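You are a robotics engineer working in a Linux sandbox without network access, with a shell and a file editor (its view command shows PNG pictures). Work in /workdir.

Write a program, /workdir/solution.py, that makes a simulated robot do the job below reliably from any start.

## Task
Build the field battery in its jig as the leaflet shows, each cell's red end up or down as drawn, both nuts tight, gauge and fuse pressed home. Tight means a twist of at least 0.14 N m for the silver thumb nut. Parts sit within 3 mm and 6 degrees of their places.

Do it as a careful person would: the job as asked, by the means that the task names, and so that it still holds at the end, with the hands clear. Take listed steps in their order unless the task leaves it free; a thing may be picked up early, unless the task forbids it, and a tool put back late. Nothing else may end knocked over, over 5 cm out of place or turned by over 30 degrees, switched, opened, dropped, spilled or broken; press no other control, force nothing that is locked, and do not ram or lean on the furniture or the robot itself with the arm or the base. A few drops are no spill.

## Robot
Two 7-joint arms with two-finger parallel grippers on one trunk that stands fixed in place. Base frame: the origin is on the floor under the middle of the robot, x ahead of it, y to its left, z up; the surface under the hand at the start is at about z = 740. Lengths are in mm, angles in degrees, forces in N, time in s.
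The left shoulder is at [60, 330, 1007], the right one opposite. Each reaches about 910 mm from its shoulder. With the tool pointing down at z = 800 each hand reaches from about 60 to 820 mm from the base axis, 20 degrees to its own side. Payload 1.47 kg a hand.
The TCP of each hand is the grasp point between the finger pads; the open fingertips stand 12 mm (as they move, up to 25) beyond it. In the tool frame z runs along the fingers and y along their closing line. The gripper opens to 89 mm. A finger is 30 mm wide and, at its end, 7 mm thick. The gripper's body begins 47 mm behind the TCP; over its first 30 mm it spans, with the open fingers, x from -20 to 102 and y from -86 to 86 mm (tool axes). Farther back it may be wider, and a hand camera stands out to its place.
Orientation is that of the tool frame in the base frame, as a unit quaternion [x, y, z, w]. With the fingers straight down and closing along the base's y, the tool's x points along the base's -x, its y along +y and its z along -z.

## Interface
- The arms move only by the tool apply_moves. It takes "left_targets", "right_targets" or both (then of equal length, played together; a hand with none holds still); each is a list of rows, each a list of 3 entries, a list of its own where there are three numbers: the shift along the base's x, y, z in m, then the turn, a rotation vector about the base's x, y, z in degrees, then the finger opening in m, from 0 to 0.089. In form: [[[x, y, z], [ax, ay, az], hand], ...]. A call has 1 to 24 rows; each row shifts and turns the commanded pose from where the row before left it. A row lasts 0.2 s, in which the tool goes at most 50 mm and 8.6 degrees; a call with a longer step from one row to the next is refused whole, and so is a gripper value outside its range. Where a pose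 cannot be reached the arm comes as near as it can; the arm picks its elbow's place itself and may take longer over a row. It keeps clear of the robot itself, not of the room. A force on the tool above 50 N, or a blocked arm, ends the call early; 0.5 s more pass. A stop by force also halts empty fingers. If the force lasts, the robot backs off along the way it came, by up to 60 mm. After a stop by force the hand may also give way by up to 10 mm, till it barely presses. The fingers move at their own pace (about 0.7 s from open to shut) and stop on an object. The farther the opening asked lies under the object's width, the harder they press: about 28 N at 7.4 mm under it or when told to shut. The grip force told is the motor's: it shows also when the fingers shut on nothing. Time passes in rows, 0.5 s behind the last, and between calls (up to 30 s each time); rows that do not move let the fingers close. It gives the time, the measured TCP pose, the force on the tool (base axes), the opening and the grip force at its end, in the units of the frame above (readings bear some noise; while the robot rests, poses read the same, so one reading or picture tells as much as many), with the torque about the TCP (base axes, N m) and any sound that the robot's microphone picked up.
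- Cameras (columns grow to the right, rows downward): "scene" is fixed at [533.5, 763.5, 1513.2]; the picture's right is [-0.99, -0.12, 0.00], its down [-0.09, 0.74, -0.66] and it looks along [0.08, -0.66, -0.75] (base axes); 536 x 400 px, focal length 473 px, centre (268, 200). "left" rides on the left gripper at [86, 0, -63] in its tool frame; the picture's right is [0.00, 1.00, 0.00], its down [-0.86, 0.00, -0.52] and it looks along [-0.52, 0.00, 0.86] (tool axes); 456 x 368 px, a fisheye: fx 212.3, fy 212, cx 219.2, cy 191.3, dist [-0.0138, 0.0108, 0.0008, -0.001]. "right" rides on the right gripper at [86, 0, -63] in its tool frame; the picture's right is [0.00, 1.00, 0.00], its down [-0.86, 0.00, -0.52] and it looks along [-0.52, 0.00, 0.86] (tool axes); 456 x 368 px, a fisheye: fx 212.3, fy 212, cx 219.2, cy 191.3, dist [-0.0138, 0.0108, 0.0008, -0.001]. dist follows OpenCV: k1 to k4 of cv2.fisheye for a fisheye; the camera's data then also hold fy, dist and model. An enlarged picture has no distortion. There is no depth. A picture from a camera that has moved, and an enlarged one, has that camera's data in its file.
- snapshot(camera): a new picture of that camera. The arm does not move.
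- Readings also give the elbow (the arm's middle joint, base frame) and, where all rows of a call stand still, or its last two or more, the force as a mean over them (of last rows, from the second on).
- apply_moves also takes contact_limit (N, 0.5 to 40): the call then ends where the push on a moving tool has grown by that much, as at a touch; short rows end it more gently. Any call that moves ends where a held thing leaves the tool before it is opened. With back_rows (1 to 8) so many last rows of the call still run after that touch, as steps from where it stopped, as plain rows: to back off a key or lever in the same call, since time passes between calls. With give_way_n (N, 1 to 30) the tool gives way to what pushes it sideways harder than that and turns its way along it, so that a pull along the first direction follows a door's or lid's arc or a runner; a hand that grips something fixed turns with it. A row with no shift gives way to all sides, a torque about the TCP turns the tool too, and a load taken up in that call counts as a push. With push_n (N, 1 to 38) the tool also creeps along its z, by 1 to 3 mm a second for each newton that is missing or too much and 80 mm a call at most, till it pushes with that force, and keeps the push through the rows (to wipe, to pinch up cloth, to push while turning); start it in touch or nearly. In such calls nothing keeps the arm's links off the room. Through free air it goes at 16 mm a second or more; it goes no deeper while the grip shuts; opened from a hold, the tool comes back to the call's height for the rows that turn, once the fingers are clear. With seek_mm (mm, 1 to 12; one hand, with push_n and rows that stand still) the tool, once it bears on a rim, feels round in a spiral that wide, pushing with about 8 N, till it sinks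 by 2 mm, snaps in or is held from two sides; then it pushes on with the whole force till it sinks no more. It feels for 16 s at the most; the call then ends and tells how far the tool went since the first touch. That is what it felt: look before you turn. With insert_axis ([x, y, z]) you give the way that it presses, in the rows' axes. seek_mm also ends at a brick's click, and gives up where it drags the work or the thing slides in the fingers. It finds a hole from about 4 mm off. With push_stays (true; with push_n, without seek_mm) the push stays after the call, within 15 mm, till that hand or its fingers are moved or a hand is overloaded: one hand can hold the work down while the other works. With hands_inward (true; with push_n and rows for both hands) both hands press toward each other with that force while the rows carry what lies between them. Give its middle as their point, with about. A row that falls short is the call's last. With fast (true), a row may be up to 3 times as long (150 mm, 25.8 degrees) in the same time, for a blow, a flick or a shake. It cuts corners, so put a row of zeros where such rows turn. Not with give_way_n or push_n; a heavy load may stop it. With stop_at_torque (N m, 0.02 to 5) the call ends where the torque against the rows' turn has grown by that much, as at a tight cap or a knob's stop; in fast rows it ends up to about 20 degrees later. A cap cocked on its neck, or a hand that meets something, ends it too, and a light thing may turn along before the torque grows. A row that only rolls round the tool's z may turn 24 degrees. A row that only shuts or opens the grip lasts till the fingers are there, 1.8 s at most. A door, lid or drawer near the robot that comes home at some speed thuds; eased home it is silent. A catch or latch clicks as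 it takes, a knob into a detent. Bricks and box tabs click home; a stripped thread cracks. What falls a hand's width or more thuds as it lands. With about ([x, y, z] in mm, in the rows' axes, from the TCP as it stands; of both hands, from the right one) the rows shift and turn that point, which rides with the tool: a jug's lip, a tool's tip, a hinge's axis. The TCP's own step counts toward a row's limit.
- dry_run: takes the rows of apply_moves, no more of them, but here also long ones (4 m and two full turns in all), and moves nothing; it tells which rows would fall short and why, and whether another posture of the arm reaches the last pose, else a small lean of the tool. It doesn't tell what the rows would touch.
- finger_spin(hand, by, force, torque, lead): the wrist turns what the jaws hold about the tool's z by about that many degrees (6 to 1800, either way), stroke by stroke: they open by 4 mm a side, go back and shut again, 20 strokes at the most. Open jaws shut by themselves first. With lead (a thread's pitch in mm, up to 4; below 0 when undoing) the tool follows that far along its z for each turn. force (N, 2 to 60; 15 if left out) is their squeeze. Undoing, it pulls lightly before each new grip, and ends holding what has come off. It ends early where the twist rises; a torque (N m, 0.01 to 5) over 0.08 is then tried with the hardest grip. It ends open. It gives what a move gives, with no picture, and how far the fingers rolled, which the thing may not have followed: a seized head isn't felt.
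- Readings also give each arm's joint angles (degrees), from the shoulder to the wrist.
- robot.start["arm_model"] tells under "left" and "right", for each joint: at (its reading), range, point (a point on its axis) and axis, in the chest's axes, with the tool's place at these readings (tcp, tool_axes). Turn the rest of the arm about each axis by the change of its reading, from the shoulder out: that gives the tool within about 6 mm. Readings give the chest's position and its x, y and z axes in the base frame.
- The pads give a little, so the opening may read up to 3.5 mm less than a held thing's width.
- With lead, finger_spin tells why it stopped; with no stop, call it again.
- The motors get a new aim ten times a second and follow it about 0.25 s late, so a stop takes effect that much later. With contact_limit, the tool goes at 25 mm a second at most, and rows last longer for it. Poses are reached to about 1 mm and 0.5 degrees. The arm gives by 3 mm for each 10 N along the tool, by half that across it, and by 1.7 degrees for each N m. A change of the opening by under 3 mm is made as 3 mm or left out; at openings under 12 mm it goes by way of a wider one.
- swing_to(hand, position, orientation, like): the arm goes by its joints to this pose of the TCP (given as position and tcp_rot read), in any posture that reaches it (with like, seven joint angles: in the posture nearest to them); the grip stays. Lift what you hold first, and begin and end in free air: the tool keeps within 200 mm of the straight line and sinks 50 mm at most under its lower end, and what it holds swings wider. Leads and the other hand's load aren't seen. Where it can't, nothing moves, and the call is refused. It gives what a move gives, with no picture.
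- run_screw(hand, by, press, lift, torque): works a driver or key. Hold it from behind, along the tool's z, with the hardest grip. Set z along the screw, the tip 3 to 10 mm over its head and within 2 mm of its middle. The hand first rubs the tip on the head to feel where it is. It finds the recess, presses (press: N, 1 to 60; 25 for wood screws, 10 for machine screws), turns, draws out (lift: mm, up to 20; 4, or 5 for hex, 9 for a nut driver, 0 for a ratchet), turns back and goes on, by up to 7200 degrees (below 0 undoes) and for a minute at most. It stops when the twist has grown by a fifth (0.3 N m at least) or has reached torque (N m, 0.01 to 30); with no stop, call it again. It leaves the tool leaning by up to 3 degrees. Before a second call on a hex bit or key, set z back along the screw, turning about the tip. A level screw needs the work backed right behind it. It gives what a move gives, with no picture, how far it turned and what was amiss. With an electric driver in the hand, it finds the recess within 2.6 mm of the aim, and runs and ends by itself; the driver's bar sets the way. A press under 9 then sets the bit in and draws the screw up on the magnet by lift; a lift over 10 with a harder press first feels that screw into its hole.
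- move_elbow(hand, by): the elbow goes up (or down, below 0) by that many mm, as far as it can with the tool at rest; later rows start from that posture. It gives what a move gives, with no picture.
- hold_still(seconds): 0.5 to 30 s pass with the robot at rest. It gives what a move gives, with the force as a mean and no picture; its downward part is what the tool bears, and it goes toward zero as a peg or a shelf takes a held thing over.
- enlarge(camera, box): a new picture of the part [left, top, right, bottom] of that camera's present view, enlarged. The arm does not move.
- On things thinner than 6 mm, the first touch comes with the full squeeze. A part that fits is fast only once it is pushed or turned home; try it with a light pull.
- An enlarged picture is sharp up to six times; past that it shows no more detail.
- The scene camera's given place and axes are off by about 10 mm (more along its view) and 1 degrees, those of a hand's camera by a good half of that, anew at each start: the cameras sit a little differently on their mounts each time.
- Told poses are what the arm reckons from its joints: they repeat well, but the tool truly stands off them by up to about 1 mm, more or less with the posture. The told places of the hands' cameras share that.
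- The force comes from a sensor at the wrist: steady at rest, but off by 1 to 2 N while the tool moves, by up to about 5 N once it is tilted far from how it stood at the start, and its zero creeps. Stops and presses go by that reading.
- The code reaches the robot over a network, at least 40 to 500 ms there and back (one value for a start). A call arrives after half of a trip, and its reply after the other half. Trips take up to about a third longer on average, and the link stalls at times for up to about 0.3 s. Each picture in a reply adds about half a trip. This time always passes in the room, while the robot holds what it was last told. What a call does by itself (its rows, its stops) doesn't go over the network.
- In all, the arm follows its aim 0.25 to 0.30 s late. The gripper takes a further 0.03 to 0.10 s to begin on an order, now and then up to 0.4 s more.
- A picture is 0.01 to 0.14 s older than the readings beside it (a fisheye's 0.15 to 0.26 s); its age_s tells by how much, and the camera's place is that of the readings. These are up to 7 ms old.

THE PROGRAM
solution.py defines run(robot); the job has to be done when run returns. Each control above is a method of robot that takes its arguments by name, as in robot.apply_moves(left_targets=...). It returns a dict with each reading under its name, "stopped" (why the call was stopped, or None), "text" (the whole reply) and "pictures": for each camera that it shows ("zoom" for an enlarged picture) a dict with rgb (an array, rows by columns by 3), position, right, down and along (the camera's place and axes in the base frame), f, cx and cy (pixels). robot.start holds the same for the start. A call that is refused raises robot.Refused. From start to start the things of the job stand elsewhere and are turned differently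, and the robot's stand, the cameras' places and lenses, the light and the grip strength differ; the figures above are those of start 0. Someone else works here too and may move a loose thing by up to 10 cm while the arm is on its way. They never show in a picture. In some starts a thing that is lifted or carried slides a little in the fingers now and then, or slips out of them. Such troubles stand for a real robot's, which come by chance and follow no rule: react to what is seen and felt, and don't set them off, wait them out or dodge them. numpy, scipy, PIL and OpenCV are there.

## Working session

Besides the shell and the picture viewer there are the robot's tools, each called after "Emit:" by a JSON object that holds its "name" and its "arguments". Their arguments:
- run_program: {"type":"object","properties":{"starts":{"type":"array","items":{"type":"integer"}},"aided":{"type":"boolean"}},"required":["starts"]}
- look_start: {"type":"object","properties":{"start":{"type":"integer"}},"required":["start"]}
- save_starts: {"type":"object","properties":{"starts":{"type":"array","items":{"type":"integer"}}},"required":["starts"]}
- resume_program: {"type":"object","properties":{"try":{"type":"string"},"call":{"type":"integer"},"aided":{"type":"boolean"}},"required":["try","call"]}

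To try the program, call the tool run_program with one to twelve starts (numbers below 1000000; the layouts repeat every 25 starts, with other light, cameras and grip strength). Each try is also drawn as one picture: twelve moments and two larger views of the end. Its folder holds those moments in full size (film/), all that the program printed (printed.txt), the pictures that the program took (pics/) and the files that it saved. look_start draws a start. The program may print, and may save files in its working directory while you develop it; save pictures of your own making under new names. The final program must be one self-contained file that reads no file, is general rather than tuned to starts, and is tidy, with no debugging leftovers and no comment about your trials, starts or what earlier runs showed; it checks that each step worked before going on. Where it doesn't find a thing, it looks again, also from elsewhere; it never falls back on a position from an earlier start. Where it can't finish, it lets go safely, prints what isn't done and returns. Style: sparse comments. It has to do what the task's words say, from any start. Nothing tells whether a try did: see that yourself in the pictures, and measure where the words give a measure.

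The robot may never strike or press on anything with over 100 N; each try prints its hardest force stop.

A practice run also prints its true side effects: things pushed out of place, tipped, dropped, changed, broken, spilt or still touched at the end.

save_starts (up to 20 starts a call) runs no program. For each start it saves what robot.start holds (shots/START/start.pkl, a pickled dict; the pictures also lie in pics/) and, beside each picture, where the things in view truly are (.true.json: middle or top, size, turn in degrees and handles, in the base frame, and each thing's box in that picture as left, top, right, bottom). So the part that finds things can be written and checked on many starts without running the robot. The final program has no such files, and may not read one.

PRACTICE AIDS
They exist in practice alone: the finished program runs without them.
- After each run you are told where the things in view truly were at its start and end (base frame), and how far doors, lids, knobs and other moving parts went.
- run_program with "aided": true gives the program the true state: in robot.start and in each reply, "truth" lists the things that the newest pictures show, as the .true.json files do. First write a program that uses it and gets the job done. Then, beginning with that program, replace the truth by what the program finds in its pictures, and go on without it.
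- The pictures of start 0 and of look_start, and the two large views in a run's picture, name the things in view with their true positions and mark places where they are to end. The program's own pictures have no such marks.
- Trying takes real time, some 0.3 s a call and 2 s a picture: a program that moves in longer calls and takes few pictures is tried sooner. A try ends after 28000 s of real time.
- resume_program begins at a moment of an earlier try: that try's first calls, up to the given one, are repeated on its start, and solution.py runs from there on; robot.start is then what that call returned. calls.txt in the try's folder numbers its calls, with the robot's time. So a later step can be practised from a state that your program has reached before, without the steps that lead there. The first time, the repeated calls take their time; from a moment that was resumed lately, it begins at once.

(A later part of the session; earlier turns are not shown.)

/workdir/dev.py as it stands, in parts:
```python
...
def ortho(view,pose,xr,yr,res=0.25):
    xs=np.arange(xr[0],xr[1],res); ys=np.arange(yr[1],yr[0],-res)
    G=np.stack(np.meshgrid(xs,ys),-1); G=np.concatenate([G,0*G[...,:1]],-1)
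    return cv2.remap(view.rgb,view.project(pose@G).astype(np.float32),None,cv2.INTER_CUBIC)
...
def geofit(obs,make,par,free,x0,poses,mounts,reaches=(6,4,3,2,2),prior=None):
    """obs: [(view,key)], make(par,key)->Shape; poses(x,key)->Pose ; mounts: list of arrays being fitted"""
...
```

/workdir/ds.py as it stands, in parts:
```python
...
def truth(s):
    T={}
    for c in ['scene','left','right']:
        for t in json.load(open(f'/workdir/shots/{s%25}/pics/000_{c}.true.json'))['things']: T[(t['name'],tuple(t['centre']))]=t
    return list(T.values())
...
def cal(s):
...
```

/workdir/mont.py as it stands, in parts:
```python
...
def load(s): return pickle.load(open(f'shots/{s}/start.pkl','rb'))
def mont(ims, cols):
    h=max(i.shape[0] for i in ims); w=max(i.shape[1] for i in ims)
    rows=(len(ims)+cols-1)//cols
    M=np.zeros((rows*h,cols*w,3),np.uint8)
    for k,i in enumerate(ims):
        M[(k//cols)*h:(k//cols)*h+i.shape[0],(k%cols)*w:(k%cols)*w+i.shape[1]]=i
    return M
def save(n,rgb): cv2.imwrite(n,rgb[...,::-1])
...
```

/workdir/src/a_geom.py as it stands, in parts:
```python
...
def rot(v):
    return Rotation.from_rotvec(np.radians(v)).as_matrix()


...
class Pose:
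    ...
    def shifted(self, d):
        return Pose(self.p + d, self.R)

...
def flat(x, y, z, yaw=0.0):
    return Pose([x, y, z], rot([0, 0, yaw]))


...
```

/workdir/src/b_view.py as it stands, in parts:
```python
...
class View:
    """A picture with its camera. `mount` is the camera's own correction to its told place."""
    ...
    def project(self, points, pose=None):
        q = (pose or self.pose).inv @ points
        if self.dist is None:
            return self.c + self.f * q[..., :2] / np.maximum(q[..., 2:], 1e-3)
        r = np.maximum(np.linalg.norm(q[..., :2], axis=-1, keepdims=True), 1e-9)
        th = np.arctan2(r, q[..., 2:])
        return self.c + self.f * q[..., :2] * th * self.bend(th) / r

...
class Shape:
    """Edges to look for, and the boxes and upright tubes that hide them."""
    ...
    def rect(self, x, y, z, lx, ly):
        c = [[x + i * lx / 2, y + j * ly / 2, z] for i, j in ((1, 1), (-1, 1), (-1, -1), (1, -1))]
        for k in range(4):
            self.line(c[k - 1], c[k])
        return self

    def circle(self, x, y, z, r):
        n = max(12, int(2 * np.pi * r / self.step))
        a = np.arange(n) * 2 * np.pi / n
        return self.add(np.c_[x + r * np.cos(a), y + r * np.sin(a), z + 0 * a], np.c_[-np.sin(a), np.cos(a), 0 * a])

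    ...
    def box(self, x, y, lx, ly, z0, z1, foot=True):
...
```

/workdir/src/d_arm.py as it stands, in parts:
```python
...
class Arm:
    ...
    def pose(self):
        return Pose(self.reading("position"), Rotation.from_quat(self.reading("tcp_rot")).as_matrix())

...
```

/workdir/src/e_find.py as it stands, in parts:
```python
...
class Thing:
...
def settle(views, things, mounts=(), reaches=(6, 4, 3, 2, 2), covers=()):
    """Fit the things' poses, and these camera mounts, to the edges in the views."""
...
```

View /workdir/v/z.png

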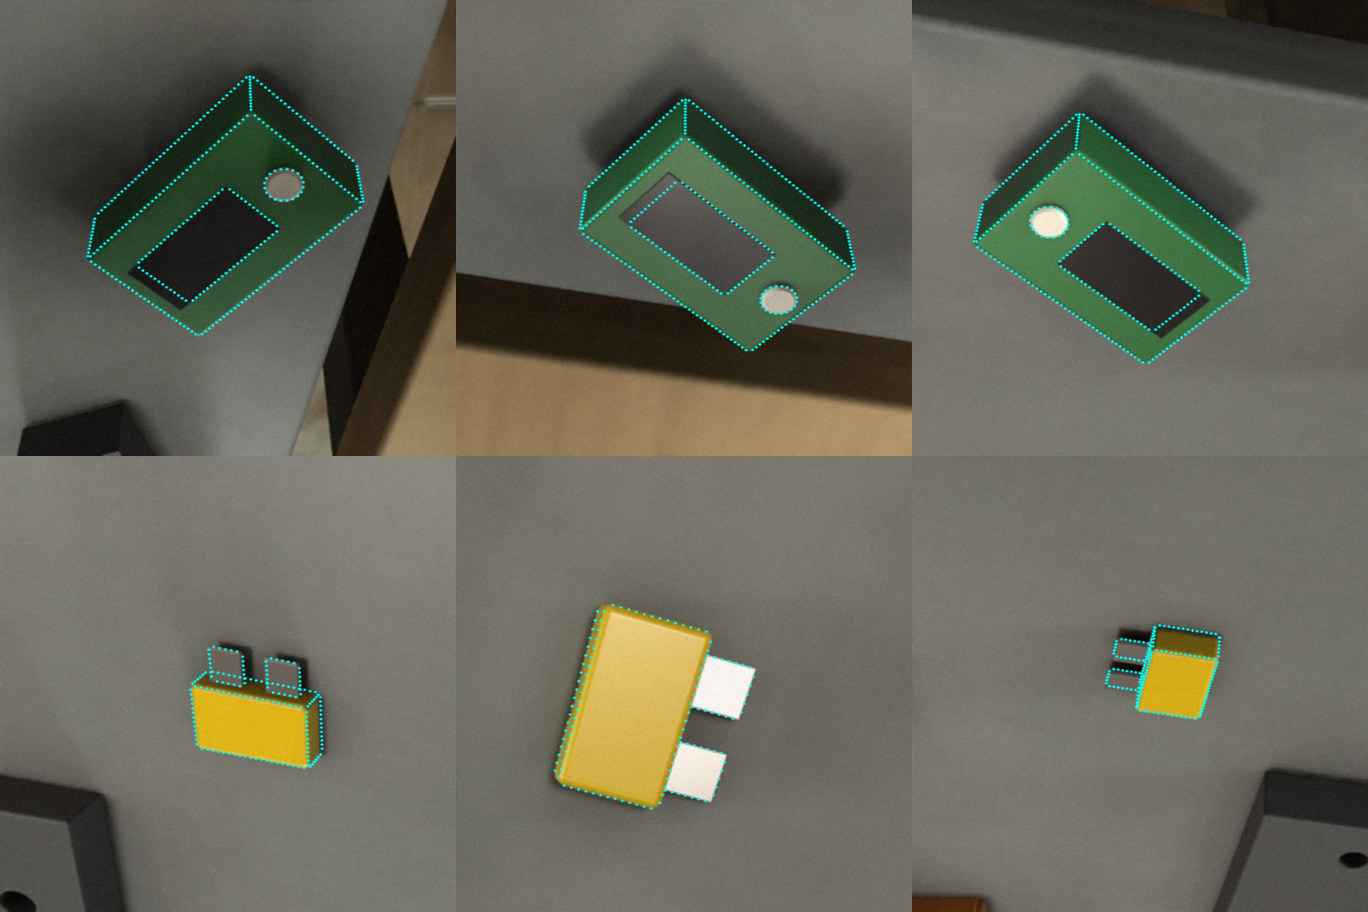

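```bash
cd /workdir && cat > t9.py <<'EOF'
from ds import *
def make(p,k):
    s=Shape(1.0)
    if k=='lid':
        s.box(0,0,196,44,0,p['lz'])
        for i in(-1,1): s.circle(i*86,0,p['lz'],p['lhr']).rect(p['hx'],i*p['hy'],p['hz'],p['hlx'],p['hly']).rect(p['hx'],i*p['hy'],p['hz'],p['hix'],p['hiy'])
        s.box(p['sx'],0,p['slx'],p['sly'],p['lz'],p['sz']).rect(p['sx'],0,p['sz'],p['six'],p['siy'])
    return s
par=dict(lz=9.5,lhr=2.6,hx=24,hy=7.9,hz=18,hlx=28,hly=6,hix=24,hiy=2.5,sx=-36,slx=20,sly=7,sz=18,six=16,siy=3)
ims=[]
for s in (20,21,8,11):
    V,J=cal(s); t=[t for t in truth(s) if t['name']=='pack lid'][0]
    th=Thing(make(par,'lid'),flat(*t['centre'][:2],740,t['yaw'])); vs=[V[i] for i in(8,9,10)]
    settle(vs,[th]); 
    p,z=geofit([(v,'lid') for v in vs],make,par,list(par),[*th.pose.p[:2],th.pose.yaw],lambda z,k:flat(z[0],z[1],740,z[2]),[],(3,2,2))
    for v in vs: 
        o=ortho(v,th.pose.shifted([0,0,18]),(-60,50),(-22,22),0.2); ims.append((255*(o/255.)**.6).astype(np.uint8))
save('v/z.png',mont(ims,3))
# leaflet
V,J=cal(20)
for i,uv in ((1,None),):
    pass
EOF
python t9.py; python - <<'EOF'
from ds import *
ims=[]
for s in (20,11,0):
    d=load(s); v=View(d['pictures']['scene'],np.zeros(6)); J=flat(707,-21 if s==20 else -121 if s==11 else 79,740,-102.7)
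    im=v.rgb.copy()
    for lean,col in((20,(255,0,0)),(30,(0,255,0)),(40,(0,0,255))):
        P=J@Pose([10,132,0],rot([-lean,0,0]))
        uv=v.project(P@[[-210,0,0],[210,0,0],[210,0,300],[-210,0,300]]); cv2.polylines(im,[uv.astype(np.int32)],True,col)
    ims.append(im)
save('v/y.png',mont(ims,3))
EOF
```

```text
med 0.18 n 3077 x [497.12  14.23 -96.08] mounts [] {'lz': 9.12, 'lhr': 2.87, 'hx': 22.34, 'hy': 8.06, 'hz': 18.13, 'hlx': 25.19, 'hly': 3.85, 'hix': 25.18, 'hiy': 3.82, 'sx': -35.8, 'slx': 18.06, 'sly': 6.22, 'sz': 16.99, 'six': 16.86, 'siy': 4.29}
med 0.19 n 2572 x [ 493.69   15.56 -112.81] mounts [] {'lz': 9.39, 'lhr': 2.89, 'hx': 23.04, 'hy': 8.15, 'hz': 16.97, 'hlx': 27.75, 'hly': 6.14, 'hix': 23.27, 'hiy': 2.24, 'sx': -36.0, 'slx': 18.04, 'sly': 5.9, 'sz': 16.93, 'six': 17.2, 'siy': 2.28}
med 0.18 n 3178 x [ 496.33  -23.53 -102.38] mounts [] {'lz': 9.56, 'lhr': 2.86, 'hx': 23.52, 'hy': 8.05, 'hz': 18.35, 'hlx': 28.26, 'hly': 3.94, 'hix': 22.11, 'hiy': 3.83, 'sx': -35.91, 'slx': 18.06, 'sly': 6.31, 'sz': 17.21, 'six': 17.22, 'siy': 4.33}
med 0.16 n 3036 x [499.24 -78.56 -99.86] mounts [] {'lz': 9.04, 'lhr': 3.0, 'hx': 23.83, 'hy': 8.03, 'hz': 17.81, 'hlx': 28.38, 'hly': 4.16, 'hix': 22.38, 'hiy': 4.16, 'sx': -35.86, 'slx': 18.53, 'sly': 6.1, 'sz': 17.15, 'six': 16.77, 'siy': 4.3}
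```

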